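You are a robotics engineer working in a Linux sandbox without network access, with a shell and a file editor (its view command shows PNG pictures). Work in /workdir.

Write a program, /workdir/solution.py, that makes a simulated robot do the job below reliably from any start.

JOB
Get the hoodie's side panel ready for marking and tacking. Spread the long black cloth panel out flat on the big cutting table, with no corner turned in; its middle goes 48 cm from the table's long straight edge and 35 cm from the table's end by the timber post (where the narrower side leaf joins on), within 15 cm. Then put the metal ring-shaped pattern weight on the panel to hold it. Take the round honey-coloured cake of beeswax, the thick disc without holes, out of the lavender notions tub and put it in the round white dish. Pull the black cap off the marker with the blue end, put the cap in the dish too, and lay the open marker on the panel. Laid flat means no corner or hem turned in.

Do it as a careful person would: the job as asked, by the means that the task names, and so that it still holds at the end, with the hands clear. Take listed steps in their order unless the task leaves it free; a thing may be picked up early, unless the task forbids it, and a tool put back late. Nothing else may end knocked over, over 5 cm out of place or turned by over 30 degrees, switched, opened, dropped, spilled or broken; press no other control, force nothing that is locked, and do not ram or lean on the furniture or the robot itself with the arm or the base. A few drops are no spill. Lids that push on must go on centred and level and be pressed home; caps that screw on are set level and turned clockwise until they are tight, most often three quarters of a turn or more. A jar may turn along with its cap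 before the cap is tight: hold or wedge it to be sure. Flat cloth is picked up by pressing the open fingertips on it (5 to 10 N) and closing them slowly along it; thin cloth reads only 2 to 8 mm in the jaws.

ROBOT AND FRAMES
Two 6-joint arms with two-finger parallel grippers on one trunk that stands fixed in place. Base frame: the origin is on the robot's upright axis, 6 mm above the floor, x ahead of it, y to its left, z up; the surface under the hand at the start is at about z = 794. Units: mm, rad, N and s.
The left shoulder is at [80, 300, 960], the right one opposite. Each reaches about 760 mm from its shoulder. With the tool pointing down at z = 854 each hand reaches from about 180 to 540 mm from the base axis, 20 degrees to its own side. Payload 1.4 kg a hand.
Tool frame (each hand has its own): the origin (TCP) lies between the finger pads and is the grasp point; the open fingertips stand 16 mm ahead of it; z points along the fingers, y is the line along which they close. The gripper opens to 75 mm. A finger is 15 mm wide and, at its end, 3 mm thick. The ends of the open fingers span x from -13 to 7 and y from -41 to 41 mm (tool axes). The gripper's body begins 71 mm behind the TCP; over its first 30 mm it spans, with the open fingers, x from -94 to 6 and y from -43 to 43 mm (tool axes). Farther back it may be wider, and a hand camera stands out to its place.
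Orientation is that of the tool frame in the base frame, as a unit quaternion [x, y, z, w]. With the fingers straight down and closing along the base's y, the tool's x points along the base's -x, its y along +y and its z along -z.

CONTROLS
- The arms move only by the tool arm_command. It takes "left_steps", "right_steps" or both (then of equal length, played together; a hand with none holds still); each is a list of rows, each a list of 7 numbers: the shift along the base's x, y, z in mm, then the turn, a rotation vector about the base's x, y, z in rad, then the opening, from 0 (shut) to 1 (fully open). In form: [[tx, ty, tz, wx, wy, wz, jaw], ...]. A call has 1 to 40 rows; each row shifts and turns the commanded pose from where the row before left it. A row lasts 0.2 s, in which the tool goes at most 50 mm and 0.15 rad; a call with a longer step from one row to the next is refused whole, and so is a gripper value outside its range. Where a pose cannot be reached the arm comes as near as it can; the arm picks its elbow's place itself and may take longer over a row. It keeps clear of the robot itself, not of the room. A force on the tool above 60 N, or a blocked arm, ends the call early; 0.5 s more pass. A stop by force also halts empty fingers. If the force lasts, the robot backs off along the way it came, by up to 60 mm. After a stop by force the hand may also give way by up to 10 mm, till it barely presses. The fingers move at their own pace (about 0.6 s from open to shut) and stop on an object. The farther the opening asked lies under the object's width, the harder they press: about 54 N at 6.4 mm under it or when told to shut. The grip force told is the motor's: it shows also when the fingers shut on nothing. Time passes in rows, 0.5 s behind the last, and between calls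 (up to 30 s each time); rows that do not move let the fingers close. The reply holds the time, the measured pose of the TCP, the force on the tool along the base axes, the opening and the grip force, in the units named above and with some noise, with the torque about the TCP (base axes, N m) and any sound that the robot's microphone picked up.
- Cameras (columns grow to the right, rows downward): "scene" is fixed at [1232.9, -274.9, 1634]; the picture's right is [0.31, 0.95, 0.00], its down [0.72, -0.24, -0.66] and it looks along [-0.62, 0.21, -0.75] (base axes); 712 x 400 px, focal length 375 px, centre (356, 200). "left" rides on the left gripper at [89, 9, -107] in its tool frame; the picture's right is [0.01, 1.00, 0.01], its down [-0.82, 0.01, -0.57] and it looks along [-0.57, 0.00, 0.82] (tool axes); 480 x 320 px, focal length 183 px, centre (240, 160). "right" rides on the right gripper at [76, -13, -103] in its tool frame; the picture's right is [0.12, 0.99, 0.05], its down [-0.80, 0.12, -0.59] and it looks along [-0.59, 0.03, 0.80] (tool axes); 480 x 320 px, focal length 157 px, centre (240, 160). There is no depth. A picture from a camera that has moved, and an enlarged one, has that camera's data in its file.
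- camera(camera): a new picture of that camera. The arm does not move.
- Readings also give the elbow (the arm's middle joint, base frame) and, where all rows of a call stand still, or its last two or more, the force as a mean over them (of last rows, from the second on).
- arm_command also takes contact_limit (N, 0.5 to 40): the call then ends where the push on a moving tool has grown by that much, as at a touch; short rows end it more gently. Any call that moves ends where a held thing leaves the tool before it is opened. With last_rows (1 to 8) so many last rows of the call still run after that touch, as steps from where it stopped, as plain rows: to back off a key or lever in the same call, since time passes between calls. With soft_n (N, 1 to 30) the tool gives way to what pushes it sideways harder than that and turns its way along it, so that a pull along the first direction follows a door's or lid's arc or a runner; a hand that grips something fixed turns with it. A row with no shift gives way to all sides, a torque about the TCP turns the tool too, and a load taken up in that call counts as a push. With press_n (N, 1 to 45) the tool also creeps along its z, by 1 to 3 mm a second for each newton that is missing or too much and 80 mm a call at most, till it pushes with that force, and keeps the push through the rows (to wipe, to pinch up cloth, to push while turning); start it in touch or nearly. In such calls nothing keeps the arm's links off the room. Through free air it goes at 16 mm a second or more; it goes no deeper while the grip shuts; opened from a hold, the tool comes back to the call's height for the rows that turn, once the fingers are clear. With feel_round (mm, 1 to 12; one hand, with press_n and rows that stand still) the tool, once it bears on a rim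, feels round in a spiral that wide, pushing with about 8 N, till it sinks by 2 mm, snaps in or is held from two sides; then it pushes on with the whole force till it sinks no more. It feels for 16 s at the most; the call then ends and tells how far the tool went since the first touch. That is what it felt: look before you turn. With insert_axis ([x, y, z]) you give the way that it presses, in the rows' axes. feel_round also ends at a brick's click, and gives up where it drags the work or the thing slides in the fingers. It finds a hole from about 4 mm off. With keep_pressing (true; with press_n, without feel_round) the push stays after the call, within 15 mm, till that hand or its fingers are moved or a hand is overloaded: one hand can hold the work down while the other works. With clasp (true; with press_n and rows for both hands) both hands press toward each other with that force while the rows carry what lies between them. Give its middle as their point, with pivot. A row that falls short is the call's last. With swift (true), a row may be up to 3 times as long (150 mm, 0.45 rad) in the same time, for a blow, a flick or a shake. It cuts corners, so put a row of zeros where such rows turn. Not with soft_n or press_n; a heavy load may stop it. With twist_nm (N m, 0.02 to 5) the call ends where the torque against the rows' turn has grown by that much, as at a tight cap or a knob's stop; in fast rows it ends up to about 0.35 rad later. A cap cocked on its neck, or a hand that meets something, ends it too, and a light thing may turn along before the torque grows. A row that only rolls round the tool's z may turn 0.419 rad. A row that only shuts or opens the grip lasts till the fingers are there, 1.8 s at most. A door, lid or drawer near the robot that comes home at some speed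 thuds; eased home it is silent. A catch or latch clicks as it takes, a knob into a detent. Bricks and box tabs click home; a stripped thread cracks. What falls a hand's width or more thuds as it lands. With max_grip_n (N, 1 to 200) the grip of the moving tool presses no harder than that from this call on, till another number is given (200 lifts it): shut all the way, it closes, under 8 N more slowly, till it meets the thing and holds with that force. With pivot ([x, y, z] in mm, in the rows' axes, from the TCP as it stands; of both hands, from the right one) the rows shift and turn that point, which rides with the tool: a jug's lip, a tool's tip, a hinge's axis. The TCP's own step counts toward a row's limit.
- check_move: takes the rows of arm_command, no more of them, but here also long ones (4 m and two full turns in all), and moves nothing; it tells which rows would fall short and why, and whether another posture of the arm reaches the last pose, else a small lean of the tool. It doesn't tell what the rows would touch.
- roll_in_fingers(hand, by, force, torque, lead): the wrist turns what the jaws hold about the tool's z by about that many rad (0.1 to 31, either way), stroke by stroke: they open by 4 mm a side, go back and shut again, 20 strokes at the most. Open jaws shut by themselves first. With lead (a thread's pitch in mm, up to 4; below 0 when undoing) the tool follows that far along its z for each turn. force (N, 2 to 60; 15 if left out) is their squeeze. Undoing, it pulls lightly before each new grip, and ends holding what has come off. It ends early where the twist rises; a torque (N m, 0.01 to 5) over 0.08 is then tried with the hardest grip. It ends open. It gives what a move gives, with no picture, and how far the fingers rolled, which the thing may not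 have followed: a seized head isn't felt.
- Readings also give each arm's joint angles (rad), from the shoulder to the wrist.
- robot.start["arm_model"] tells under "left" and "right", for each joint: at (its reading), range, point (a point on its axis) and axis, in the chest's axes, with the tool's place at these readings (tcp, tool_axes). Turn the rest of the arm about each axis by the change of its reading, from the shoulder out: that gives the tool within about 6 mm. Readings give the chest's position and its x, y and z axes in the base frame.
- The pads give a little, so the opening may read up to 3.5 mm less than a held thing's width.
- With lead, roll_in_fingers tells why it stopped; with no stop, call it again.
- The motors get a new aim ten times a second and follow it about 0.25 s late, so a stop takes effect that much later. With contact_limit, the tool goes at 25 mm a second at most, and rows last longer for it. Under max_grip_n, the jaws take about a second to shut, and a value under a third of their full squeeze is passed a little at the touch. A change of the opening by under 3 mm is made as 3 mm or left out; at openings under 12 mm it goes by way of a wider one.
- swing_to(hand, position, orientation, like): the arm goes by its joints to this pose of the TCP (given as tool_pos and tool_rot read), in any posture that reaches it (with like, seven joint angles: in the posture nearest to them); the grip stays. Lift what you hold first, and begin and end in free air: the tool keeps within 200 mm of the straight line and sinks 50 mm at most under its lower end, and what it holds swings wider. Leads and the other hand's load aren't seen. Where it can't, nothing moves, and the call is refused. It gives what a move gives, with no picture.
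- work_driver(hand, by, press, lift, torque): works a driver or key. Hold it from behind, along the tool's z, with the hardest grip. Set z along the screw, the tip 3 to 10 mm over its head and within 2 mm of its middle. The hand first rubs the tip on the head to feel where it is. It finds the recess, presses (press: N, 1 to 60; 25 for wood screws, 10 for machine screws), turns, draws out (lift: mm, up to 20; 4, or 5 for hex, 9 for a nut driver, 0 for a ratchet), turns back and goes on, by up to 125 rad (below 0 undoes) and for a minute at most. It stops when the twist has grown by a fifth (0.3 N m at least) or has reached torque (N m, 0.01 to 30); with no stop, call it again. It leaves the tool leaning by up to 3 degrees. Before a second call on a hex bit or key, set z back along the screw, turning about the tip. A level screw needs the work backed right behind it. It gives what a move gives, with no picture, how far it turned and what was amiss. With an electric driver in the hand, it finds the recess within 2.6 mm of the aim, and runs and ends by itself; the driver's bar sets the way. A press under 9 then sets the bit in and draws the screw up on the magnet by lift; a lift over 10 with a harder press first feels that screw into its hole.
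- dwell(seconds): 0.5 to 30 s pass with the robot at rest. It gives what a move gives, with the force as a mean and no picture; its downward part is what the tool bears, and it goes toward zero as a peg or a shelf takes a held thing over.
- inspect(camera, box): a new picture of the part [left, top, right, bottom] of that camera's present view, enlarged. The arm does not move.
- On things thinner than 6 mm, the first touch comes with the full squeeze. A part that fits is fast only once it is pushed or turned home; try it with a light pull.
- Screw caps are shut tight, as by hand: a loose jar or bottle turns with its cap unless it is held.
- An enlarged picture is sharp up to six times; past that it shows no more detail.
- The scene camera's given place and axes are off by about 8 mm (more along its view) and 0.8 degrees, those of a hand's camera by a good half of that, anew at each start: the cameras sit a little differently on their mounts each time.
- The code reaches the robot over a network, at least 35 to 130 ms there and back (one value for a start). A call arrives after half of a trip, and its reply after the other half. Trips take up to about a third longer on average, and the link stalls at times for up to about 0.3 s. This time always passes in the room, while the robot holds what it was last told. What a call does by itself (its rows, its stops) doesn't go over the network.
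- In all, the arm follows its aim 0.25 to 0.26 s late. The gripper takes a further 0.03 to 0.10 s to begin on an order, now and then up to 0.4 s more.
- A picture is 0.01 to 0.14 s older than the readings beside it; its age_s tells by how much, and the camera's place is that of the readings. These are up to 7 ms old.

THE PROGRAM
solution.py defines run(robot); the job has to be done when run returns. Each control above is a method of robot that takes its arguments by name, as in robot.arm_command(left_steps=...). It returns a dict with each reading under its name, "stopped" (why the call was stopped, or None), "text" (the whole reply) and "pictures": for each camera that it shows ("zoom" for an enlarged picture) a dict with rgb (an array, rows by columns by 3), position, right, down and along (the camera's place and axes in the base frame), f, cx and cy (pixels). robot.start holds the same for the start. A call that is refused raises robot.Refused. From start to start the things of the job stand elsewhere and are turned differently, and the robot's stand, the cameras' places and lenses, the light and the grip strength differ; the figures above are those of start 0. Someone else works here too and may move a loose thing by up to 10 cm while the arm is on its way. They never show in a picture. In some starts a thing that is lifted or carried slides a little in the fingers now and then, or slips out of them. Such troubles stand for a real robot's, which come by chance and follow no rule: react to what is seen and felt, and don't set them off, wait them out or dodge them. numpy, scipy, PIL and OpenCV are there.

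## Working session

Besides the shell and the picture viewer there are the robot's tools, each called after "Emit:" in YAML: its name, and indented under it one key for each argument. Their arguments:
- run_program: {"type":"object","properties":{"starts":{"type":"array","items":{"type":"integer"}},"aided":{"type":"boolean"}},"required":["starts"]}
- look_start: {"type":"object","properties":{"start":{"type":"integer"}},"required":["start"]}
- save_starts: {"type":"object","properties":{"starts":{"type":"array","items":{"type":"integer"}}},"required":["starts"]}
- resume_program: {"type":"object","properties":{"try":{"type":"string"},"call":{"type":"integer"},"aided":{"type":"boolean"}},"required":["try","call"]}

Start 0 reads:
t: 0.0
left_tool_pos: [306.1, 299.6, 1032.2]
left_tool_rot: [0.006, 1.0, 0.003, 0.001]
left_wrist_force: [0.8, -0.1, 0.1]
left_torque: [-0.03, 0.01, -0.01]
left_opening: 75.0
left_grasp_force: 0.0
left_joint angles: [0.007, 0.084, 0.0, 1.531, 1.525, 1.578, -0.005]
left_elbow: [101.8, 300.1, 1223.3]
right_tool_pos: [275.0, -187.9, 1031.7]
right_tool_rot: [0.0, 1.0, 0.003, -0.001]
right_wrist_force: [-0.1, 0.5, 0.1]
right_torque: [-0.02, 0.02, -0.02]
right_opening: 75.0
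right_grasp_force: 0.1
right_joint angles: [0.405, 0.054, 0.0, 1.564, 1.522, 1.564, 0.405]
right_elbow: [92.1, -285.8, 1224.0]
chest position: [-0.0, 0.2, 960.3]
chest axes: [[1.0, -0.0004, 0.0], [0.0004, 1.0, 0.0], [0.0, 0.0, 1.0]]
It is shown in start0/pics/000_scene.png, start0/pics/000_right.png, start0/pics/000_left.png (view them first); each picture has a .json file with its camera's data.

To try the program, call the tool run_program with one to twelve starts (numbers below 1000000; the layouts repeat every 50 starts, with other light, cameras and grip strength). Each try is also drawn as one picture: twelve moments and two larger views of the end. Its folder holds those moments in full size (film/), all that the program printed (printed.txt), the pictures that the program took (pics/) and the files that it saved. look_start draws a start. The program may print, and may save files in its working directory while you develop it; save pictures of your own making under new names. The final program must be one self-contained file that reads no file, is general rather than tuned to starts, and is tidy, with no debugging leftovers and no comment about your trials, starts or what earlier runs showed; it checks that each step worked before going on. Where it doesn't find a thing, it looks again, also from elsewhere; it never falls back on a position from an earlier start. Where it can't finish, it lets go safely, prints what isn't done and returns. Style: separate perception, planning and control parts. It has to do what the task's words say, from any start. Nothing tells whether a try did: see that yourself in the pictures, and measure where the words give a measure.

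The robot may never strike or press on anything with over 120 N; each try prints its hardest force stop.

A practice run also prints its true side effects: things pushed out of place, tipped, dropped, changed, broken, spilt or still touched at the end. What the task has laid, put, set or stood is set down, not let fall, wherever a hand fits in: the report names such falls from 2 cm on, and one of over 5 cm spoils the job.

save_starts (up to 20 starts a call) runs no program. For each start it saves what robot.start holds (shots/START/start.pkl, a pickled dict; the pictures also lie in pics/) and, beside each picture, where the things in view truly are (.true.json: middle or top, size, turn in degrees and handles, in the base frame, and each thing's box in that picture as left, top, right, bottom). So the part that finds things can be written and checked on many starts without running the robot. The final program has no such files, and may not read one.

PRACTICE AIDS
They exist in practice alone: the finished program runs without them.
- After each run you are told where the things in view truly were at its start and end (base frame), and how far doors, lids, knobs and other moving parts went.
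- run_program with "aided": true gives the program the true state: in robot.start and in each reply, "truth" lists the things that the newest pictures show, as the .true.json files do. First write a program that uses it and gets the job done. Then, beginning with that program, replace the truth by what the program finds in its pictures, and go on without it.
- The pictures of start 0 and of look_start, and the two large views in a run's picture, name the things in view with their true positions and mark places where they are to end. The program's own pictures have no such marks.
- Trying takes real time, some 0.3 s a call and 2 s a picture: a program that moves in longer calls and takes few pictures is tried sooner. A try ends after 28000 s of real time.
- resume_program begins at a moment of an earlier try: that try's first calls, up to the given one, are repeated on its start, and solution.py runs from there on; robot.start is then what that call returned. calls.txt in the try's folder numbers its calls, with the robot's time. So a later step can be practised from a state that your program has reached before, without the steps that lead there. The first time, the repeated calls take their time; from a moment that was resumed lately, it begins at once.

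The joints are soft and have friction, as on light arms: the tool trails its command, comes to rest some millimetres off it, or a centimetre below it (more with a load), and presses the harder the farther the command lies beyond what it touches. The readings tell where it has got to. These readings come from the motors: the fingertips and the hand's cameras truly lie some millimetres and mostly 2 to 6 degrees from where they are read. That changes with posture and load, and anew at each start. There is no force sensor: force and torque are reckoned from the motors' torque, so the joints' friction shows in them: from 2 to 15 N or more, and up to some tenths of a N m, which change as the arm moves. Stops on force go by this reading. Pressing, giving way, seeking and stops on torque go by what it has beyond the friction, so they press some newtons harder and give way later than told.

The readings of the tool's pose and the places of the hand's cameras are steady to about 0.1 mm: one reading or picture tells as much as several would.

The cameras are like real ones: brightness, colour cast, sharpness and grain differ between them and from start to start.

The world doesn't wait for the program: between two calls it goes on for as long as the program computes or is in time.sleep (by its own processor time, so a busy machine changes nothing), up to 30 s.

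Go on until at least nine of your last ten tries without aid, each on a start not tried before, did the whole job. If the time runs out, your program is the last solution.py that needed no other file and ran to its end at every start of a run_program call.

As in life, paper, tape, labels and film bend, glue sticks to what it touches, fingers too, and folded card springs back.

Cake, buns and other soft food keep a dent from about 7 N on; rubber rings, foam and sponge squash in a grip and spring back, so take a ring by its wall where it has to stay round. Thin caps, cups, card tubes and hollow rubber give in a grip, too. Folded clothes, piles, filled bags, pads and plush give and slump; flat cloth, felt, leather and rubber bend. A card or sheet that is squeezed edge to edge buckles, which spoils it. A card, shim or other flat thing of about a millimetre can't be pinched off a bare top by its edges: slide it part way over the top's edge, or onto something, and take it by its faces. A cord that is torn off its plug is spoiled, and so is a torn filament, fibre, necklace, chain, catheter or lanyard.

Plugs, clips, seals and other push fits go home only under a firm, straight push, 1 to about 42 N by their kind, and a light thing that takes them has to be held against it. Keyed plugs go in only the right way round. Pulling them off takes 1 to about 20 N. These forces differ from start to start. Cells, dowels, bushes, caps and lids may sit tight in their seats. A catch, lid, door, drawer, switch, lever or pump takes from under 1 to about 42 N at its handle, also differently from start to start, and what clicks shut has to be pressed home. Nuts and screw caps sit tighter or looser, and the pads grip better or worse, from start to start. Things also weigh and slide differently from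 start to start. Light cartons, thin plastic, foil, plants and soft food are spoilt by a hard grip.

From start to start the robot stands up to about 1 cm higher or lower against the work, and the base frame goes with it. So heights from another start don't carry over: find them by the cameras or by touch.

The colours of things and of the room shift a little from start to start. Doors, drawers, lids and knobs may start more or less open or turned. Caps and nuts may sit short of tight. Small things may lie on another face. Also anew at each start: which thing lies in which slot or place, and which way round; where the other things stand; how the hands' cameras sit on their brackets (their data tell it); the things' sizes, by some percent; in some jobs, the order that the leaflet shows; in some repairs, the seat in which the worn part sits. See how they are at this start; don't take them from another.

```bash
cd /workdir; ls -laR . | head -50; cat start0/pics/*.json; nproc; python3 -V; free -g
```

```text
.:
total 16
drwxr-xr-x  4 agent agent 4096 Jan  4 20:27 .
drwxr-xr-x 22 root  root  4096 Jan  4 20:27 ..
drwxr-xr-x  2 agent agent 4096 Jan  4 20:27 pics
drwxr-xr-x  3 agent agent 4096 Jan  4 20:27 start0

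./pics:
total 8
drwxr-xr-x 2 agent agent 4096 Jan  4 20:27 .
drwxr-xr-x 4 agent agent 4096 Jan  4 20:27 ..

./start0:
total 12
drwxr-xr-x 3 agent agent 4096 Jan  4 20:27 .
drwxr-xr-x 4 agent agent 4096 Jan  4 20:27 ..
drwxr-xr-x 2 agent agent 4096 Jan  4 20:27 pics

./start0/pics:
total 812
drwxr-xr-x 2 agent agent   4096 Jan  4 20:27 .
drwxr-xr-x 3 agent agent   4096 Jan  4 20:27 ..
-rw-r--r-- 1 agent agent    194 Jan  1  1970 000_left.json
-rw-r--r-- 1 agent agent 244072 Jan  1  1970 000_left.png
-rw-r--r-- 1 agent agent    198 Jan  1  1970 000_right.json
-rw-r--r-- 1 agent agent 203946 Jan  1  1970 000_right.png
-rw-r--r-- 1 agent agent    195 Jan  1  1970 000_scene.json
-rw-r--r-- 1 agent agent 357862 Jan  1  1970 000_scene.png
{"position": [216.5, 309.0, 1139.5], "right": [0.0058, 1.0, -0.003], "down": [0.8229, -0.0031, 0.5682], "along": [0.5681, -0.0057, -0.8229], "f": 182.7, "cx": 240.0, "cy": 160.0, "age_s": 0.086}{"position": [199.1, -201.2, 1133.8], "right": [-0.1162, 0.9922, -0.0453], "down": [0.7971, 0.1203, 0.5918], "along": [0.5926, 0.0326, -0.8048], "f": 156.7, "cx": 240.0, "cy": 160.0, "age_s": 0.087}{"position": [1232.9, -274.9, 1634.0], "right": [0.3131, 0.9497, 0.0], "down": [0.7151, -0.2358, -0.6581], "along": [-0.625, 0.2061, -0.753], "f": 374.7, "cx": 356.0, "cy": 200.0, "age_s": 0.106}2
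Python 3.13.15
               total        used        free      shared  buff/cache   available
Mem:               3           0           3           0           0           3
Swap:              0           0           0
```

View /workdir/start0/pics/000_scene.png

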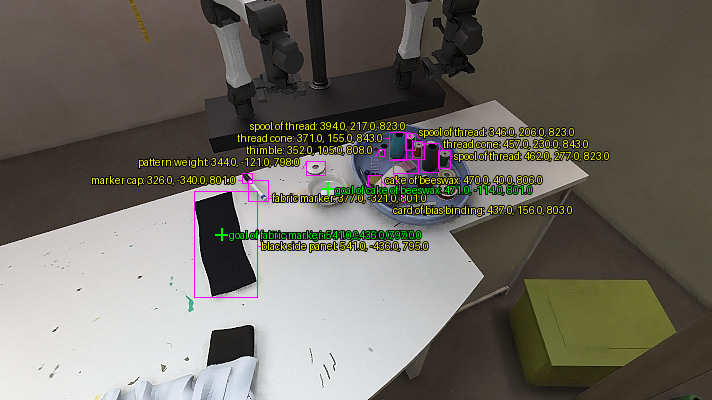

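View /workdir/start0/pics/000_left.png

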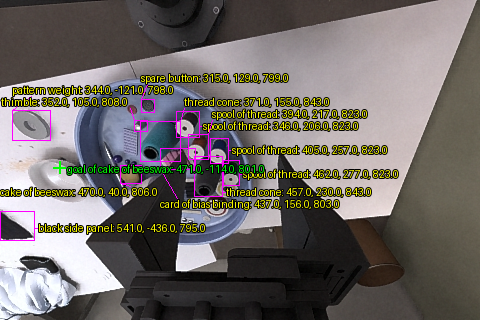

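View /workdir/start0/pics/000_right.png

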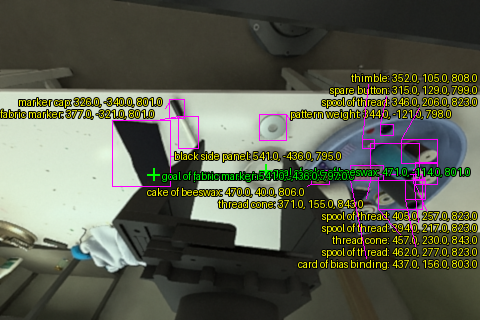

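Emit:
save_starts:
  starts: [0,1,2,3,4,5,6,7,8,9,10,11,12,13,14,15,16,17,18,19]

```text
shots/0: start.pkl, pics/000_scene.true.json, pics/000_right.true.json, pics/000_left.true.json
shots/1: start.pkl, pics/000_scene.true.json, pics/000_right.true.json, pics/000_left.true.json
shots/2: start.pkl, pics/000_scene.true.json, pics/000_right.true.json, pics/000_left.true.json
shots/3: start.pkl, pics/000_scene.true.json, pics/000_right.true.json, pics/000_left.true.json
shots/4: start.pkl, pics/000_scene.true.json, pics/000_right.true.json, pics/000_left.true.json
shots/5: start.pkl, pics/000_scene.true.json, pics/000_right.true.json, pics/000_left.true.json
shots/6: start.pkl, pics/000_scene.true.json, pics/000_right.true.json, pics/000_left.true.json
shots/7: start.pkl, pics/000_scene.true.json, pics/000_right.true.json, pics/000_left.true.json
shots/8: start.pkl, pics/000_scene.true.json, pics/000_right.true.json, pics/000_left.true.json
shots/9: start.pkl, pics/000_scene.true.json, pics/000_right.true.json, pics/000_left.true.json
shots/10: start.pkl, pics/000_scene.true.json, pics/000_right.true.json, pics/000_left.true.json
shots/11: start.pkl, pics/000_scene.true.json, pics/000_right.true.json, pics/000_left.true.json
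shots/12: start.pkl, pics/000_scene.true.json, pics/000_right.true.json, pics/000_left.true.json
shots/13: start.pkl, pics/000_scene.true.json, pics/000_right.true.json, pics/000_left.true.json
shots/14: start.pkl, pics/000_scene.true.json, pics/000_right.true.json, pics/000_left.true.json
shots/15: start.pkl, pics/000_scene.true.json, pics/000_right.true.json, pics/000_left.true.json
shots/16: start.pkl, pics/000_scene.true.json, pics/000_right.true.json, pics/000_left.true.json
shots/17: start.pkl, pics/000_scene.true.json, pics/000_right.true.json, pics/000_left.true.json
shots/18: start.pkl, pics/000_scene.true.json, pics/000_right.true.json, pics/000_left.true.json
shots/19: start.pkl, pics/000_scene.true.json, pics/000_right.true.json, pics/000_left.true.json
```

```bash
cd /workdir; ls -R . | head -60
```

```text
.:
pics
shots
start0

./pics:

./shots:
0
1
10
11
12
13
14
15
16
17
18
19
2
3
4
5
6
7
8
9

./shots/0:
pics
start.pkl

./shots/0/pics:
000_left.json
000_left.png
000_left.true.json
000_right.json
000_right.png
000_right.true.json
000_scene.json
000_scene.png
000_scene.true.json

./shots/1:
pics
start.pkl

./shots/1/pics:
000_left.json
000_left.png
000_left.true.json
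000_right.json
000_right.png
000_right.true.json
000_scene.json
000_scene.png
000_scene.true.json

./shots/10:
```

```bash
cd /workdir; cat shots/0/pics/000_scene.true.json; echo; python3 -c "
import pickle
d=pickle.load(open('shots/0/start.pkl','rb'))
for k,v in d.items():
    if k=='pictures':
        for c,p in v.items(): print(c,{a:(b.shape if a=='rgb' else b) for a,b in p.items()})
    else: print(k,':',v)
"; pip list 2>/dev/null; which gcc g++ cc
```

```text
{"time_s": 0.0, "things": [{"name": "black side panel", "centre": [541.0, -436.0, 795.0], "corners": [[703.0, -363.0, 795.0], [367.0, -392.0, 795.0], [376.0, -504.0, 795.0], [712.0, -474.0, 795.0]], "top_z": 796.0, "own_corners": [[367.0, -392.0, 795.0], [376.0, -504.0, 795.0], [712.0, -474.0, 795.0], [703.0, -363.0, 795.0]], "lies_open": 1.0, "box": [194, 191, 257, 297]}, {"name": "left end of the cutting table", "top": [759.0, -170.0, 794.0], "size": [340.0, 300.0], "yaw": -84.0}, {"name": "pattern weight", "centre": [344.0, -121.0, 798.0], "size": [62.0, 62.0, 8.0], "yaw": -149.0, "tilt": 0, "foot_top_z": [794.0, 802.0], "box": [306, 161, 325, 175]}, {"name": "cake of beeswax", "centre": [470.0, 40.0, 806.0], "size": [44.0, 44.0, 16.0], "yaw": -42.0, "tilt": 0, "foot_top_z": [798.0, 814.0], "box": [368, 175, 381, 187]}, {"name": "sorting dish", "top": [471.0, -114.0, 801.0], "size": [59.0, 59.0], "yaw": -71.0}, {"name": "fabric marker", "centre": [377.0, -321.0, 801.0], "size": [15.0, 15.0, 127.0], "yaw": -69.0, "tilt": 90, "foot_top_z": [792.0, 811.0], "box": [248, 180, 268, 201]}, {"name": "spool of thread", "centre": [346.0, 206.0, 823.0], "size": [31.0, 31.0, 50.0], "yaw": -87.0, "tilt": 0, "foot_top_z": [798.0, 848.0], "box": [405, 133, 415, 150]}, {"name": "spool of thread", "centre": [405.0, 257.0,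 823.0], "size": [31.0, 31.0, 50.0], "yaw": -87.0, "tilt": 0, "foot_top_z": [798.0, 848.0]}, {"name": "spool of thread", "centre": [394.0, 217.0, 823.0], "size": [31.0, 31.0, 50.0], "yaw": -87.0, "tilt": 0, "foot_top_z": [798.0, 848.0], "box": [412, 141, 424, 159]}, {"name": "thread cone", "centre": [371.0, 155.0, 843.0], "size": [54.0, 54.0, 90.0], "yaw": -87.0, "tilt": 0, "foot_top_z": [798.0, 888.0], "box": [389, 132, 406, 160]}, {"name": "thread cone", "centre": [457.0, 230.0, 843.0], "size": [54.0, 54.0, 90.0], "yaw": -87.0, "tilt": 0, "foot_top_z": [798.0, 888.0], "box": [421, 143, 439, 172]}, {"name": "spool of thread", "centre": [462.0, 277.0, 823.0], "size": [31.0, 31.0, 50.0], "yaw": -87.0, "tilt": 0, "foot_top_z": [798.0, 848.0], "box": [438, 150, 450, 168]}, {"name": "marker cap", "centre": [326.0, -340.0, 801.0], "size": [19.0, 16.0, 38.0], "yaw": -69.0, "tilt": 90, "foot_top_z": [791.0, 812.0], "box": [242, 173, 252, 183]}, {"name": "spare button", "centre": [315.0, 129.0, 799.0], "size": [24.0, 24.0, 3.0], "yaw": -87.0, "tilt": 0, "foot_top_z": [798.0, 801.0]}, {"name": "thimble", "centre": [352.0, 105.0, 808.0], "size": [18.0, 17.0, 21.0], "yaw": -87.0, "tilt": 0, "foot_top_z": [798.0, 819.0], "box": [379, 149, 384, 156]}, {"name": "card of bias binding", "centre": [437.0, 156.0, 803.0], "size": [70.0, 47.0, 11.0], "yaw": -79.0, "tilt": 0, "foot_top_z": [798.0, 809.0], "box": [393, 159, 418, 173]}]}
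stopped : None
text : t: 0.0
left_tool_pos: [306.1, 299.6, 1032.2]
left_tool_rot: [0.006, 1.0, 0.003, 0.001]
left_wrist_force: [0.8, -0.1, 0.1]
left_torque: [-0.03, 0.01, -0.01]
left_opening: 75.0
left_grasp_force: 0.0
left_joint angles: [0.007, 0.084, 0.0, 1.531, 1.525, 1.578, -0.005]
left_elbow: [101.8, 300.1, 1223.3]
right_tool_pos: [275.0, -187.9, 1031.7]
right_tool_rot: [0.0, 1.0, 0.003, -0.001]
right_wrist_force: [-0.1, 0.5, 0.1]
right_torque: [-0.02, 0.02, -0.02]
right_opening: 75.0
right_grasp_force: 0.1
right_joint angles: [0.405, 0.054, 0.0, 1.564, 1.522, 1.564, 0.405]
right_elbow: [92.1, -285.8, 1224.0]
chest position: [-0.0, 0.2, 960.3]
chest axes: [[1.0, -0.0004, 0.0], [0.0004, 1.0, 0.0], [0.0, 0.0, 1.0]]
t : 0.0
left_tool_pos : [306.1, 299.6, 1032.2]
left_tool_rot : [0.006, 1.0, 0.003, 0.001]
left_wrist_force : [0.8, -0.1, 0.1]
left_torque : [-0.03, 0.01, -0.01]
left_opening : 75.0
left_grasp_force : 0.0
left_joint angles : [0.007, 0.084, 0.0, 1.531, 1.525, 1.578, -0.005]
left_elbow : [101.8, 300.1, 1223.3]
right_tool_pos : [275.0, -187.9, 1031.7]
right_tool_rot : [0.0, 1.0, 0.003, -0.001]
right_wrist_force : [-0.1, 0.5, 0.1]
right_torque : [-0.02, 0.02, -0.02]
right_opening : 75.0
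right_grasp_force : 0.1
right_joint angles : [0.405, 0.054, 0.0, 1.564, 1.522, 1.564, 0.405]
right_elbow : [92.1, -285.8, 1224.0]
chest position : [-0.0, 0.2, 960.3]
chest axes : [[1.0, -0.0004, 0.0], [0.0004, 1.0, 0.0], [0.0, 0.0, 1.0]]
scene {'position': array([1232.9, -274.9, 1634. ]), 'right': array([0.3131, 0.9497, 0.    ]), 'down': array([ 0.7151, -0.2358, -0.6581]), 'along': array([-0.625 ,  0.2061, -0.753 ]), 'f': 374.7, 'cx': 356.0, 'cy': 200.0, 'age_s': 0.106, 'rgb': (400, 712, 3)}
right {'position': array([ 199.1, -201.2, 1133.8]), 'right': array([-0.1162,  0.9922, -0.0453]), 'down': array([0.7971, 0.1203, 0.5918]), 'along': array([ 0.5926,  0.0326, -0.8048]), 'f': 156.7, 'cx': 240.0, 'cy': 160.0, 'age_s': 0.087, 'rgb': (320, 480, 3)}
left {'position': array([ 216.5,  309. , 1139.5]), 'right': array([ 0.0058,  1.    , -0.003 ]), 'down': array([ 0.8229, -0.0031,  0.5682]), 'along': array([ 0.5681, -0.0057, -0.8229]), 'f': 182.7, 'cx': 240.0, 'cy': 160.0, 'age_s': 0.086, 'rgb': (320, 480, 3)}
arm_model : {'left': {'at': [0.00663, 0.08308, 0.0, 1.53118, 1.52472, 1.57743, -0.00524], 'range': [[-2.58309, 3.01942], [-1.53589, 2.05949], [0.0, 0.0], [0.03491, 3.05433], [-1.53589, 1.53589], [0.03491, 3.10669], [-2.05949, 2.05949]], 'point': [[60.0, 300.0, -40.9], [80.0, 299.8, 0.0], [80.0, 299.8, 0.0], [101.9, 299.7, 263.1], [349.3, 298.0, 312.4], [389.0, 297.8, 238.5], [349.6, 298.3, 203.1]], 'axis': [[0.0, 0.0, -1.0], [0.0067, 1.0, 0.0], [0.0, 0.0, 0.0], [0.0067, 1.0, 0.0], [0.0067, 1.0, 0.0], [1.0, -0.0067, 0.0027], [-0.0027, -0.0067, 1.0]], 'slides': [False, False, False, False, False, False, False], 'tcp': [305.9, 299.7, 72.0], 'tool_axes': [[-0.9999, 0.0118, -0.0026], [0.0118, 0.9999, 0.0067], [0.0027, 0.0067, -1.0]]}, 'right': {'at': [0.40457, 0.0548, 0.0, 1.56312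, 1.52228, 1.56399, 0.40439], 'range': [[-2.58309, 3.01942], [-1.53589, 2.05949], [0.0, 0.0], [0.03491, 3.05433], [-1.53589, 1.53589], [0.03491, 3.10669], [-2.05949, 2.05949]], 'point': [[60.0, -300.0, -40.9], [78.4, -292.1, 0.0], [78.4, -292.1, 0.0], [91.7, -286.4, 263.6], [319.3, -189.0, 312.0], [355.7, -173.4, 238.0], [319.3, -188.7, 202.7]], 'axis': [[0.0, 0.0, 1.0], [-0.3936, 0.9193, 0.0], [0.0, 0.0, 0.0], [-0.3936, 0.9193, 0.0], [-0.3936, 0.9193, 0.0], [-0.9193, -0.3936, -0.0013], [-0.0015, 0.0068, -1.0]], 'slides': [False, False, False, False, False, False, False], 'tcp': [275.1, -187.8, 71.8], 'tool_axes': [[-1.0, -0.0002, 0.0015], [-0.0002, 1.0, 0.0068], [-0.0015, 0.0068, -1.0]]}}which: no gcc in (/usr/local/sbin:/usr/local/bin:/usr/sbin:/usr/bin:/sbin:/bin)
which: no g++ in (/usr/local/sbin:/usr/local/bin:/usr/sbin:/usr/bin:/sbin:/bin)
which: no cc in (/usr/local/sbin:/usr/local/bin:/usr/sbin:/usr/bin:/sbin:/bin)
```

Emit:
save_starts:
  starts: [20,21,22,23,24,25,26,27,28,29,30,31,32,33,34,35,36,37,38,39]

```text
shots/20: start.pkl, pics/000_scene.true.json, pics/000_right.true.json, pics/000_left.true.json
shots/21: start.pkl, pics/000_scene.true.json, pics/000_right.true.json, pics/000_left.true.json
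shots/22: start.pkl, pics/000_scene.true.json, pics/000_right.true.json, pics/000_left.true.json
shots/23: start.pkl, pics/000_scene.true.json, pics/000_right.true.json, pics/000_left.true.json
shots/24: start.pkl, pics/000_scene.true.json, pics/000_right.true.json, pics/000_left.true.json
shots/25: start.pkl, pics/000_scene.true.json, pics/000_right.true.json, pics/000_left.true.json
shots/26: start.pkl, pics/000_scene.true.json, pics/000_right.true.json, pics/000_left.true.json
shots/27: start.pkl, pics/000_scene.true.json, pics/000_right.true.json, pics/000_left.true.json
shots/28: start.pkl, pics/000_scene.true.json, pics/000_right.true.json, pics/000_left.true.json
shots/29: start.pkl, pics/000_scene.true.json, pics/000_right.true.json, pics/000_left.true.json
shots/30: start.pkl, pics/000_scene.true.json, pics/000_right.true.json, pics/000_left.true.json
shots/31: start.pkl, pics/000_scene.true.json, pics/000_right.true.json, pics/000_left.true.json
shots/32: start.pkl, pics/000_scene.true.json, pics/000_right.true.json, pics/000_left.true.json
shots/33: start.pkl, pics/000_scene.true.json, pics/000_right.true.json, pics/000_left.true.json
shots/34: start.pkl, pics/000_scene.true.json, pics/000_right.true.json, pics/000_left.true.json
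shots/35: start.pkl, pics/000_scene.true.json, pics/000_right.true.json, pics/000_left.true.json
shots/36: start.pkl, pics/000_scene.true.json, pics/000_right.true.json, pics/000_left.true.json
shots/37: start.pkl, pics/000_scene.true.json, pics/000_right.true.json, pics/000_left.true.json
shots/38: start.pkl, pics/000_scene.true.json, pics/000_right.true.json, pics/000_left.true.json
shots/39: start.pkl, pics/000_scene.true.json, pics/000_right.true.json, pics/000_left.true.json
```

```bash
cd /workdir; mkdir -p dev view; python3 -c "
import sys, importlib
for m in ['numpy','scipy','PIL','cv2','torch','sklearn','matplotlib','numba','skimage','mujoco']:
    try: print(m, importlib.import_module(m).__version__)
    except Exception as e: print(m,'no')
"
cat > dev/mont.py <<'E'
import cv2, numpy as np
def mont(ims, cols, labels=None):
    h=max(i.shape[0] for i in ims); w=max(i.shape[1] for i in ims)
    rows=(len(ims)+cols-1)//cols
    out=np.zeros((rows*h,cols*w,3),np.uint8)
    for k,i in enumerate(ims):
        i=i.copy()
        if i.ndim==2: i=cv2.cvtColor(i,cv2.COLOR_GRAY2BGR)
        if labels is not None: cv2.putText(i,str(labels[k]),(4,18),0,0.6,(0,255,255),2)
        out[k//cols*h:k//cols*h+i.shape[0],k%cols*w:k%cols*w+i.shape[1]]=i
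    return out
E
cd dev; python3 -c "
from mont import *
for a in (0,6):
    ims=[cv2.imread(f'../shots/{s}/pics/000_scene.png') for s in range(a,a+6)]
    cv2.imwrite(f'../view/m{a}.png',mont(ims,2,range(a,a+6)))
"
cd ..; python3 -c "
import json
for s in range(40):
    T={}
    for c in ('left','right','scene'):
        for t in json.load(open(f'shots/{s}/pics/000_{c}.true.json'))['things']: T[t['name']]=t
    def f(n):
        t=T.get(n)
        if not t: return 'None'
        return str([int(x) for x in t.get('centre',t.get('top'))])+' '+str(int(t.get('yaw',0)))
    print(s,'P',f('black side panel'),T['black side panel']['lies_open'],'T',f('left end of the cutting table'),'W',f('pattern weight'),'B',f('cake of beeswax'),'D',f('sorting dish'),'M',f('fabric marker'),'C',f('marker cap'))
"
```

```text
numpy 2.3.5
scipy 1.16.1
PIL 12.3.0
cv2 4.12.0
torch no
sklearn no
matplotlib no
numba no
skimage no
mujoco 3.10.0
0 P [541, -436, 795] 0 1.0 T [759, -170, 794] -84 W [344, -121, 798] -149 B [470, 40, 806] -42 D [471, -114, 801] -71 M [377, -321, 801] -69 C [326, -340, 801] -69
1 P [446, -496, 795] 0 1.0 T [710, -275, 794] -94 W [270, -174, 798] -91 B [467, -7, 806] -75 D [416, -164, 812] -101 M [292, -359, 801] -86 C [237, -362, 801] -86
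2 P [415, -396, 798] 0 1.0 T [672, -167, 797] -93 W [410, -245, 801] -11 B [431, 79, 809] 77 D [374, -61, 804] -93 M [259, -258, 805] -92 C None
3 P [477, -463, 801] 0 1.0 T [729, -229, 800] -91 W [473, -269, 804] -36 B [501, 29, 812] 86 D [447, -137, 818] -88 M [332, -333, 807] -91 C [278, -331, 807] -91
4 P [446, -488, 802] 0 1.0 T [696, -252, 800] -91 W [421, -332, 804] -173 B [415, 11, 812] -3 D [414, -152, 818] -77 M [305, -359, 808] -97 C [251, -351, 808] -97
5 P [433, -417, 792] 0 1.0 T [707, -208, 791] -97 W [316, -161, 794] 143 B [460, 86, 802] 69 D [425, -95, 809] -93 M [300, -274, 798] -101 C [246, -263, 798] -101
6 P [433, -519, 792] 0 1.0 T [698, -299, 791] -95 W [285, -258, 794] -124 B [422, 3, 802] 127 D [415, -194, 809] -114 M [293, -380, 798] -78 C [239, -390, 798] -78
7 P [469, -446, 799] 0 1.0 T [720, -210, 797] -91 W [465, -261, 801] 134 B [434, 59, 809] 48 D [434, -125, 815] -78 M [328, -316, 805] -90 C [273, -315, 805] -90
8 P [490, -504, 794] 0 1.0 T [748, -277, 793] -93 W [436, -324, 796] -89 B [505, -30, 804] 61 D [450, -177, 811] -90 M [331, -379, 800] -109 C [280, -359, 800] -109
9 P [494, -447, 798] 0 1.0 T [736, -202, 797] -89 W [450, -298, 801] 34 B [488, 34, 809] -158 D [451, -124, 815] -102 M [328, -311, 804] -83 C [273, -317, 804] -83
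10 P [530, -507, 804] 0 1.0 T [779, -269, 803] -91 W [530, -287, 807] 158 B [523, -5, 815] -91 D [489, -162, 821] -81 M [374, -384, 810] -102 C [321, -371, 810] -102
11 P [556, -478, 807] 0 1.0 T [771, -210, 805] -83 W [345, -202, 809] 155 B [490, 1, 817] 8 D [482, -149, 823] -79 M [390, -379, 813] -89 C [335, -379, 813] -89
12 P [486, -465, 796] 0 1.0 T [740, -232, 795] -92 W [453, -258, 799] -57 B [466, 32, 807] 51 D [455, -119, 802] -73 M [341, -322, 803] -96 C [287, -315, 802] -96
13 P [447, -431, 795] 0 1.0 T [695, -193, 793] -91 W [280, -150, 797] 78 B [430, 62, 805] -72 D [400, -96, 812] -102 M [301, -297, 801] -90 C [246, -296, 801] -90
14 P [467, -440, 801] 0 1.0 T [726, -213, 799] -93 W [343, -210, 803] -77 B [451, 72, 811] -12 D [430, -101, 806] -113 M [329, -303, 807] -82 C [275, -309, 807] -82
15 P [504, -451, 797] 0 1.0 T [736, -196, 796] -87 W [386, -249, 800] 72 B [488, 48, 808] -81 D [428, -116, 814] -88 M [341, -322, 803] -95 C [287, -316, 803] -95
16 P [522, -473, 808] 0 1.0 T [765, -228, 806] -89 W [351, -144, 810] 85 B [517, -1, 818] 93 D [463, -141, 824] -86 M [360, -357, 814] -84 C [306, -362, 814] -84
17 P [494, -554, 809] 0 1.0 T [742, -315, 807] -90 W [472, -423, 811] -17 B [502, -71, 819] 122 D [443, -232, 825] -109 M [333, -430, 815] -110 C [282, -410, 815] -110
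18 P [505, -454, 809] 0 1.0 T [770, -234, 807] -95 W [518, -249, 811] 87 B [507, 50, 819] -87 D [491, -108, 814] -79 M [371, -319, 815] -103 C [318, -305, 815] -103
19 P [407, -540, 794] 0 1.0 T [678, -328, 793] -96 W [254, -257, 796] 121 B [438, -50, 804] -131 D [389, -205, 811] -102 M [258, -394, 800] -110 C [207, -375, 800] -110
20 P [457, -395, 808] 0 1.0 T [729, -184, 806] -96 W [440, -233, 810] 163 B [494, 88, 818] 49 D [458, -53, 813] -106 M [308, -254, 814] -105 C None
21 P [531, -367, 808] 0 1.0 T [760, -111, 806] -86 W [353, -99, 810] 14 B [480, 119, 818] -19 D [456, -35, 813] -79 M [377, -251, 814] -88 C [322, -252, 814] -88
22 P [442, -456, 803] 0 1.0 T [704, -233, 801] -94 W [295, -242, 805] -98 B [441, 53, 813] -65 D [430, -127, 808] -100 M [285, -316, 809] -96 C None
23 P [519, -403, 792] 0 1.0 T [741, -140, 791] -85 W [455, -229, 795] 94 B [493, 72, 803] 56 D [457, -79, 809] -93 M [343, -298, 798] -91 C [288, -296, 798] -91
24 P [553, -351, 805] 0 1.0 T [770, -84, 803] -83 W [494, -192, 807] -96 B [485, 116, 815] -78 D [484, -23, 810] -102 M [390, -233, 811] -84 C [336, -238, 811] -84
25 P [548, -392, 802] 0 1.0 T [765, -125, 800] -84 W [340, -221, 804] 111 B [494, 101, 812] 36 D [482, -69, 807] -90 M [370, -280, 808] -89 C [316, -279, 808] -89
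26 P [539, -441, 811] 0 1.0 T [759, -176, 810] -84 W [499, -305, 813] 90 B [478, 26, 821] 173 D [456, -130, 816] -86 M [383, -332, 817] -94 C [329, -327, 817] -94
27 P [446, -521, 794] 0 1.0 T [708, -298, 793] -94 W [314, -310, 796] -150 B [464, -37, 804] -77 D [424, -197, 811] -112 M [311, -381, 800] -96 C [257, -375, 800] -96
28 P [458, -471, 794] 0 1.0 T [713, -239, 793] -92 W [450, -251, 797] 69 B [461, 26, 805] -152 D [426, -131, 811] -75 M [305, -342, 800] -102 C [251, -330, 800] -102
29 P [520, -388, 797] 0 1.0 T [756, -138, 796] -88 W [359, -197, 800] -146 B [505, 115, 808] -178 D [462, -48, 803] -75 M [356, -258, 803] -86 C [301, -261, 803] -86
30 P [507, -452, 797] 0 1.0 T [759, -217, 795] -91 W [321, -233, 799] -63 B [495, 20, 807] 101 D [483, -125, 813] -98 M [348, -325, 803] -93 C [293, -321, 803] -93
31 P [536, -432, 800] 0 1.0 T [761, -172, 799] -85 W [350, -102, 802] 37 B [503, 61, 810] 171 D [457, -97, 805] -87 M [378, -325, 806] -89 C [324, -325, 806] -89
32 P [483, -392, 809] 0 1.0 T [720, -143, 807] -88 W [359, -193, 811] -172 B [425, 106, 819] 132 D [434, -63, 814] -68 M [328, -268, 815] -88 C None
33 P [484, -440, 796] 0 1.0 T [732, -202, 795] -91 W [327, -147, 799] -121 B [484, 52, 807] 26 D [435, -106, 813] -76 M [332, -305, 802] -99 C [278, -295, 802] -99
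34 P [407, -544, 797] 0 1.0 T [677, -331, 795] -96 W [420, -349, 799] -113 B [458, -44, 807] 22 D [407, -203, 813] -98 M [273, -397, 803] -110 C [222, -377, 803] -110
35 P [463, -350, 806] 0 1.0 T [736, -139, 804] -97 W [391, -135, 808] 163 B [492, 141, 816] 143 D [471, -19, 811] -100 M [335, -197, 812] -100 C None
36 P [522, -501, 808] 0 1.0 T [770, -262, 806] -90 W [356, -203, 810] 107 B [481, 1, 818] -83 D [476, -157, 824] -101 M [360, -367, 814] -81 C [305, -374, 814] -81
37 P [427, -436, 797] 0 1.0 T [689, -212, 796] -94 W [434, -231, 799] -121 B [416, 68, 807] 60 D [413, -90, 802] -113 M [285, -307, 803] -99 C [232, -297, 803] -99
38 P [515, -409, 802] 0 1.0 T [741, -150, 800] -85 W [323, -143, 804] 48 B [460, 78, 812] 59 D [439, -71, 807] -81 M [341, -285, 808] -84 C [287, -290, 808] -84
39 P [437, -513, 794] 0 1.0 T [708, -300, 792] -96 W [400, -295, 796] 171 B [477, -26, 804] 30 D [425, -165, 811] -82 M [291, -373, 800] -98 C [237, -364, 800] -98
```

View /workdir/view/m0.png

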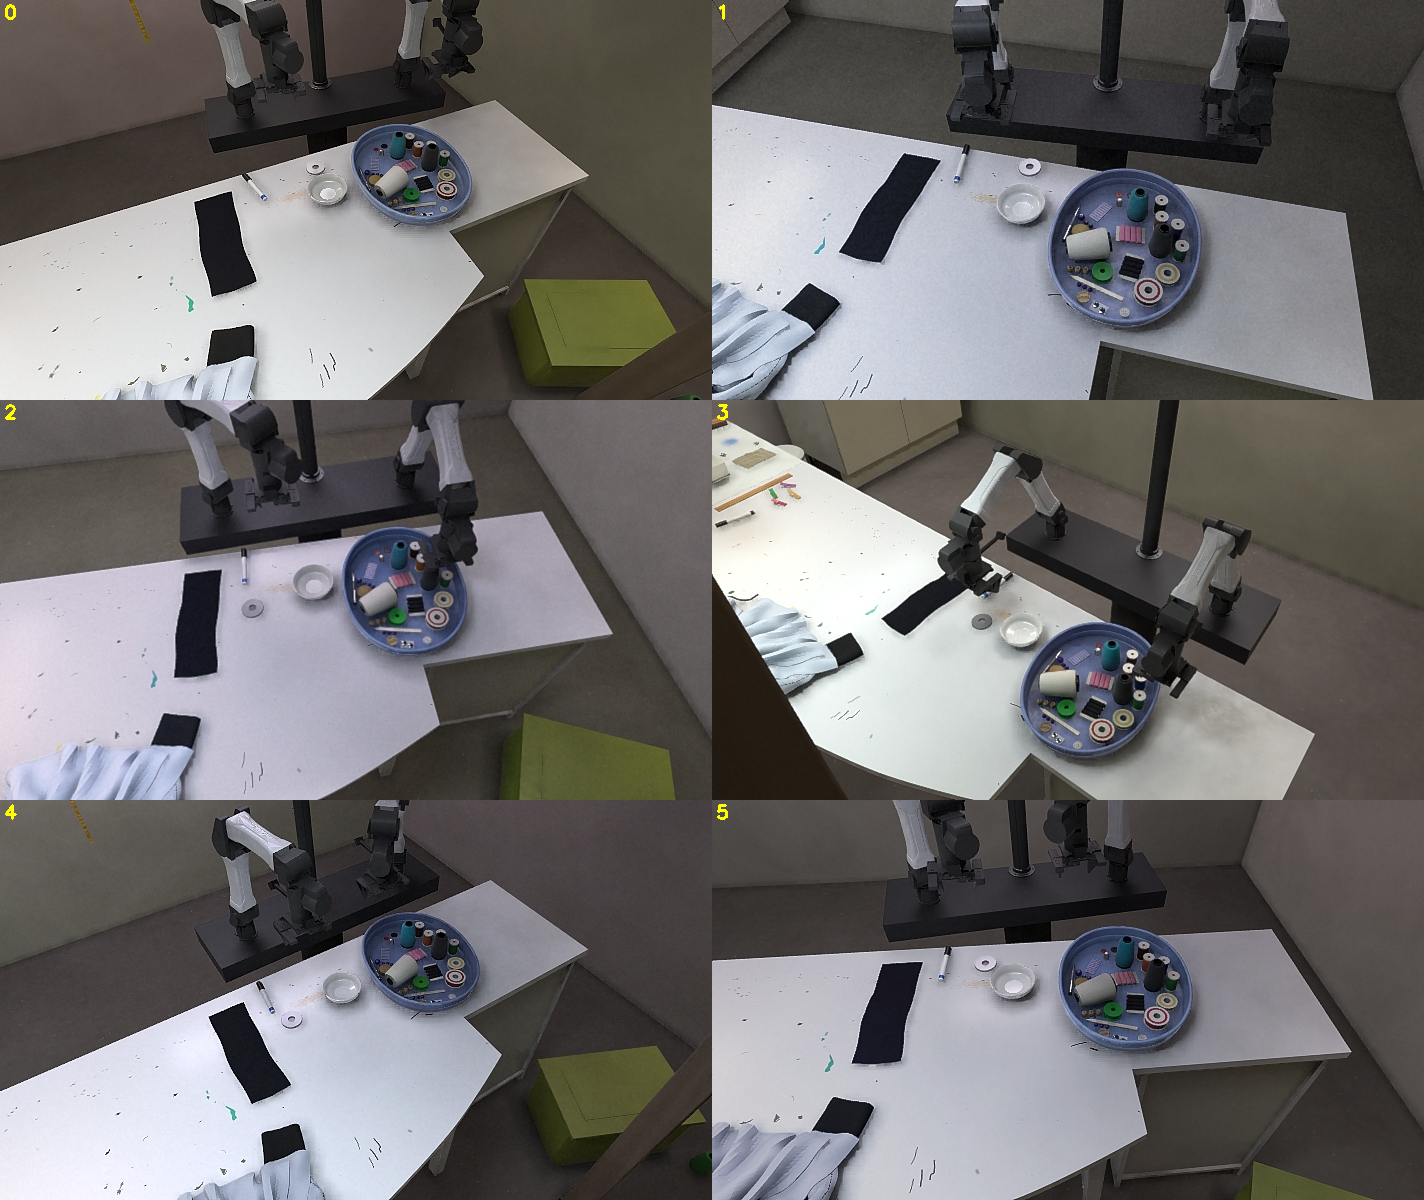

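Emit:
look_start:
  start: 1

```text
t: 0.0
left_tool_pos: [306.1, 300.1, 1030.0]
left_tool_rot: [0.005, 1.0, 0.003, 0.001]
left_wrist_force: [0.0, 0.2, 0.3]
left_torque: [0.02, 0.0, 0.02]
left_opening: 75.0
left_grasp_force: 0.1
left_joint angles: [0.007, 0.084, 0.0, 1.539, 1.518, 1.578, -0.005]
left_elbow: [102.1, 299.9, 1223.0]
right_tool_pos: [321.4, -233.6, 1030.9]
right_tool_rot: [0.001, 1.0, 0.007, 0.012]
right_wrist_force: [0.3, -0.2, 0.2]
right_torque: [-0.03, -0.02, 0.0]
right_opening: 75.0
right_grasp_force: 0.0
right_joint angles: [0.209, 0.148, 0.0, 1.459, 1.508, 1.564, 0.211]
right_elbow: [118.1, -288.1, 1220.9]
chest position: [0.1, -0.0, 960.0]
chest axes: [[1.0, 0.0, 0.0], [0.0, 1.0, 0.0], [0.0, 0.0, 1.0]]
pictures: runs/003_start1/pics/000_scene.png, runs/003_start1/pics/000_right.png, runs/003_start1/pics/000_left.png
```

```bash
cd /workdir/dev; python3 -c "
from mont import *
ims=[];L=[]
for s in range(0,6):
  for c in ('right','left'):
    ims.append(cv2.imread(f'../shots/{s}/pics/000_{c}.png'));L.append(f'{s}{c}')
cv2.imwrite(f'../view/h0.png',mont(ims,4,L))
"; cd ..; python3 -c "
import json,pickle,numpy as np
np.set_printoptions(precision=2,suppress=True,linewidth=200)
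from scipy.spatial.transform import Rotation as R
for s in range(40):
    d=pickle.load(open(f'shots/{s}/start.pkl','rb'))
    p=d['pictures']['scene']
    o=[]
    for h in ('left','right'):
        Rm=R.from_quat(d[h+'_tool_rot']).as_matrix(); c=d['pictures'][h]
        o+= [np.round(d[h+'_tool_pos']), np.round(Rm.T@(c['position']-d[h+'_tool_pos'])), Rm.T@c['along'], c['f']]
    print(s,np.round(p['position']),p['f'],p['rgb'].shape[:2],*o)
"
```

```text
0 [1233. -275. 1634.] 374.7 (400, 712) [ 306.  300. 1032.] [  89.    9. -107.] [-0.57 -0.    0.82] 182.7 [ 275. -188. 1032.] [  76.  -13. -102.] [-0.59  0.03  0.8 ] 156.7
1 [1146.   76. 1770.] 490.2 (400, 712) [ 306.  300. 1030.] [  89.    7. -106.] [-0.67 -0.12  0.74] 159.9 [ 321. -234. 1031.] [  82.   -5. -101.] [-0.64  0.04  0.77] 159.2
2 [1064.  -83. 1783.] 404.8 (400, 712) [397. 298. 885.] [  78.    4. -101.] [-0.58 -0.02  0.82] 183.1 [ 246. -124. 1037.] [  78.   -6. -101.] [-0.64  0.06  0.76] 186.1
3 [1233.  584. 2000.] 549.5 (400, 712) [394. 302. 890.] [  89.   12. -107.] [-0.65 -0.13  0.75] 157.4 [ 398. -303.  884.] [  78.   -9. -102.] [-0.65  0.05  0.76] 183.1
4 [1284. -626. 1897.] 476.6 (400, 712) [ 267.   60. 1011.] [  80.   10. -108.] [-0.56 -0.07  0.83] 160.8 [ 318. -232. 1010.] [  87.  -13. -105.] [-0.55  0.09  0.83] 176.8
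5 [1253. -126. 1636.] 436.7 (400, 712) [ 254.  102. 1029.] [  81.    5. -105.] [-0.59  0.01  0.8 ] 181.5 [ 272. -193. 1028.] [  76.   -2. -102.] [-0.67  0.07  0.74] 166.5
6 [1150. -528. 1576.] 371.2 (400, 712) [ 270.   44. 1001.] [  83.   11. -102.] [-0.64 -0.05  0.77] 182.3 [ 276. -279. 1000.] [  82.   -2. -104.] [-0.55  0.06  0.83] 177.4
7 [1145. -588. 1462.] 379.8 (400, 712) [ 263.   67. 1008.] [  83.   13. -102.] [-0.61 -0.09  0.79] 173.2 [ 287. -172. 1007.] [  78.   -9. -104.] [-0.63  0.05  0.77] 183.3
8 [1610. -364. 1766.] 549.5 (400, 712) [ 306.  300. 1030.] [  86.    5. -104.] [-0.58 -0.01  0.81] 191.9 [ 292. -265. 1031.] [  85.   -8. -106.] [-0.54  0.11  0.83] 189.7
9 [1172. -338. 1671.] 375.3 (400, 712) [ 306.  300. 1033.] [  84.    6. -106.] [-0.56 -0.1   0.82] 181.9 [ 236. -141. 1037.] [  80.   -7. -104.] [-0.55  0.03  0.83] 175.2
10 [1050. -551. 1726.] 355.8 (400, 712) [398. 297. 885.] [  81.   12. -104.] [-0.62 -0.1   0.78] 183.1 [ 397. -303.  883.] [  77.   -2. -103.] [-0.66  0.12  0.74] 164.5
11 [1648. -314. 1712.] 549.5 (400, 712) [397. 300. 885.] [  80.   13. -102.] [-0.65 -0.02  0.76] 180.5 [ 393. -303.  884.] [  87.   -7. -104.] [-0.6   0.08  0.79] 168.2
12 [ 776. -618. 1758.] 319.1 (400, 712) [ 308.  301. 1033.] [  80.   10. -102.] [-0.58 -0.06  0.81] 161.1 [ 306. -248. 1033.] [  86.  -11. -107.] [-0.57  0.03  0.82] 156.7
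13 [1199. -170. 1660.] 399.5 (400, 712) [ 306.  299. 1031.] [  85.   13. -104.] [-0.59 -0.08  0.8 ] 188.7 [ 288. -166. 1032.] [ 76.  -8. -99.] [-0.58  0.07  0.81] 176.8
14 [ 908.  450. 1822.] 518.4 (400, 712) [397. 300. 885.] [  86.   13. -104.] [-0.57 -0.01  0.82] 159.5 [ 396. -303.  884.] [  83.  -13. -104.] [-0.6  0.   0.8] 155.0
15 [1269.  178. 1638.] 509.1 (400, 712) [ 306.  300. 1033.] [  85.   13. -105.] [-0.63 -0.11  0.77] 161.1 [ 246. -129. 1036.] [  79.   -3. -102.] [-0.63  0.06  0.78] 186.8
16 [ 842. -587. 1784.] 345.3 (400, 712) [398. 298. 886.] [  86.    9. -108.] [-0.67 -0.02  0.75] 165.9 [ 398. -303.  885.] [  80.   -7. -101.] [-0.65  0.03  0.76] 171.7
17 [1140. -717. 1502.] 374.7 (400, 712) [398. 303. 885.] [  78.    6. -104.] [-0.54 -0.09  0.84] 187.4 [ 397. -302.  884.] [  86.   -8. -107.] [-0.59  0.02  0.81] 153.9
18 [1393. -604. 1889.] 495.7 (400, 712) [398. 299. 885.] [  78.   11. -103.] [-0.57 -0.12  0.82] 185.6 [ 398. -303.  885.] [  78.   -3. -105.] [-0.64  0.02  0.77] 160.1
19 [1079.  -80. 1819.] 448.0 (400, 712) [ 307.  298. 1030.] [  85.    5. -108.] [-0.64 -0.12  0.76] 182.2 [ 252. -298. 1030.] [  79.   -3. -104.] [-0.68  0.02  0.74] 188.0
20 [1474.   -1. 1961.] 549.5 (400, 712) [393. 297. 888.] [  80.    9. -103.] [-0.66 -0.08  0.74] 184.5 [ 399. -300.  884.] [  82.   -7. -102.] [-0.57 -0.    0.82] 159.6
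21 [ 736.  640. 1828.] 469.6 (400, 712) [396. 301. 885.] [  85.    3. -106.] [-0.6  -0.03  0.8 ] 174.6 [ 398. -299.  884.] [  80.   -5. -104.] [-0.66  0.09  0.74] 165.3
22 [1058.  425. 1731.] 536.9 (400, 712) [395. 298. 886.] [  87.    5. -104.] [-0.63 -0.11  0.77] 194.2 [ 398. -299.  885.] [  85.  -12. -106.] [-0.65  0.11  0.75] 182.8
23 [ 834.  558. 1817.] 530.4 (400, 712) [ 306.  298. 1028.] [  88.    3. -107.] [-0.67 -0.08  0.74] 162.3 [ 290. -164. 1029.] [  84.   -6. -101.] [-0.58  0.07  0.82] 166.5
24 [1250. -112. 1660.] 381.4 (400, 712) [306. 298. 886.] [  84.    5. -107.] [-0.64 -0.07  0.76] 154.6 [ 397. -303.  885.] [  89.   -6. -105.] [-0.56  0.08  0.83] 182.2
25 [ 818.  840. 2104.] 549.5 (400, 712) [398. 302. 885.] [  82.    8. -106.] [-0.6  -0.01  0.8 ] 174.4 [ 396. -301.  884.] [  88.   -4. -105.] [-0.55  0.04  0.83] 154.3
26 [1680. -234. 1669.] 549.5 (400, 712) [399. 300. 884.] [  87.   15. -106.] [-0.59  0.01  0.81] 193.3 [ 398. -300.  884.] [  80.   -3. -107.] [-0.66  0.01  0.75] 156.4
27 [1284.   81. 1631.] 546.4 (400, 712) [ 306.  298. 1031.] [  83.    5. -103.] [-0.66 -0.01  0.75] 158.7 [ 282. -275. 1031.] [  76.   -2. -101.] [-0.67  0.07  0.74] 153.6
28 [1132. -462. 1632.] 367.7 (400, 712) [ 306.  300. 1031.] [  82.   10. -105.] [-0.62 -0.03  0.79] 181.2 [ 316. -236. 1031.] [  88.   -4. -106.] [-0.63  0.02  0.77] 186.8
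29 [1213.  -13. 1719.] 415.7 (400, 712) [ 306.  298. 1033.] [  81.   12. -105.] [-0.65 -0.11  0.75] 194.1 [ 239. -136. 1034.] [  83.   -4. -104.] [-0.66  0.08  0.75] 185.3
30 [ 512. -772. 1668.] 397.9 (400, 712) [ 306.  299. 1032.] [  82.    3. -103.] [-0.61 -0.11  0.79] 172.1 [ 286. -170. 1032.] [  83.  -11. -101.] [-0.65  0.13  0.75] 171.4
31 [ 348.  833. 2111.] 549.5 (400, 712) [395. 299. 887.] [  89.    4. -106.] [-0.65 -0.12  0.75] 194.4 [ 399. -303.  885.] [  83.   -2. -104.] [-0.58  0.06  0.81] 185.8
32 [1042.  765. 2036.] 549.5 (400, 712) [397. 301. 885.] [  81.    3. -104.] [-0.58 -0.06  0.81] 164.6 [ 397. -297.  885.] [  87.  -10. -105.] [-0.58  0.1   0.81] 153.8
33 [1354.  128. 1531.] 543.9 (400, 712) [ 306.  302. 1031.] [  89.    2. -103.] [-0.57 -0.12  0.81] 173.9 [ 286. -170. 1032.] [  84.   -2. -101.] [-0.59  0.1   0.8 ] 175.9
34 [1039.  355. 1736.] 533.0 (400, 712) [ 306.  300. 1033.] [  79.    7. -102.] [-0.6  -0.01  0.8 ] 191.7 [ 302. -253. 1033.] [  83.   -4. -102.] [-0.64  0.13  0.75] 175.5
35 [1193.  264. 1718.] 529.4 (400, 712) [397. 300. 885.] [  89.   12. -107.] [-0.57 -0.12  0.81] 161.4 [ 396. -299.  884.] [  78.   -2. -101.] [-0.64  0.06  0.77] 169.7
36 [ 811. -667. 1740.] 318.2 (400, 712) [ 262.   70. 1017.] [  81.   10. -102.] [-0.55 -0.1   0.83] 170.5 [ 281. -178. 1016.] [  87.   -5. -106.] [-0.58  0.07  0.81] 187.9
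37 [1161.   86. 1712.] 473.8 (400, 712) [ 258.   92. 1006.] [  85.    9. -106.] [-0.59 -0.06  0.8 ] 163.6 [ 316. -236. 1032.] [  86.  -10. -102.] [-0.57  0.11  0.81] 173.9
38 [1045.  573. 1681.] 534.1 (400, 712) [305. 303. 887.] [  78.    8. -103.] [-0.6  -0.03  0.8 ] 179.0 [ 397. -300.  884.] [  79.   -8. -106.] [-0.58  0.04  0.82] 194.9
39 [1082.  316. 1749.] 536.0 (400, 712) [ 306.  300. 1031.] [  81.   14. -103.] [-0.58 -0.03  0.81] 180.2 [ 288. -268. 1030.] [  76.  -11. -100.] [-0.6   0.02  0.8 ] 161.8
```

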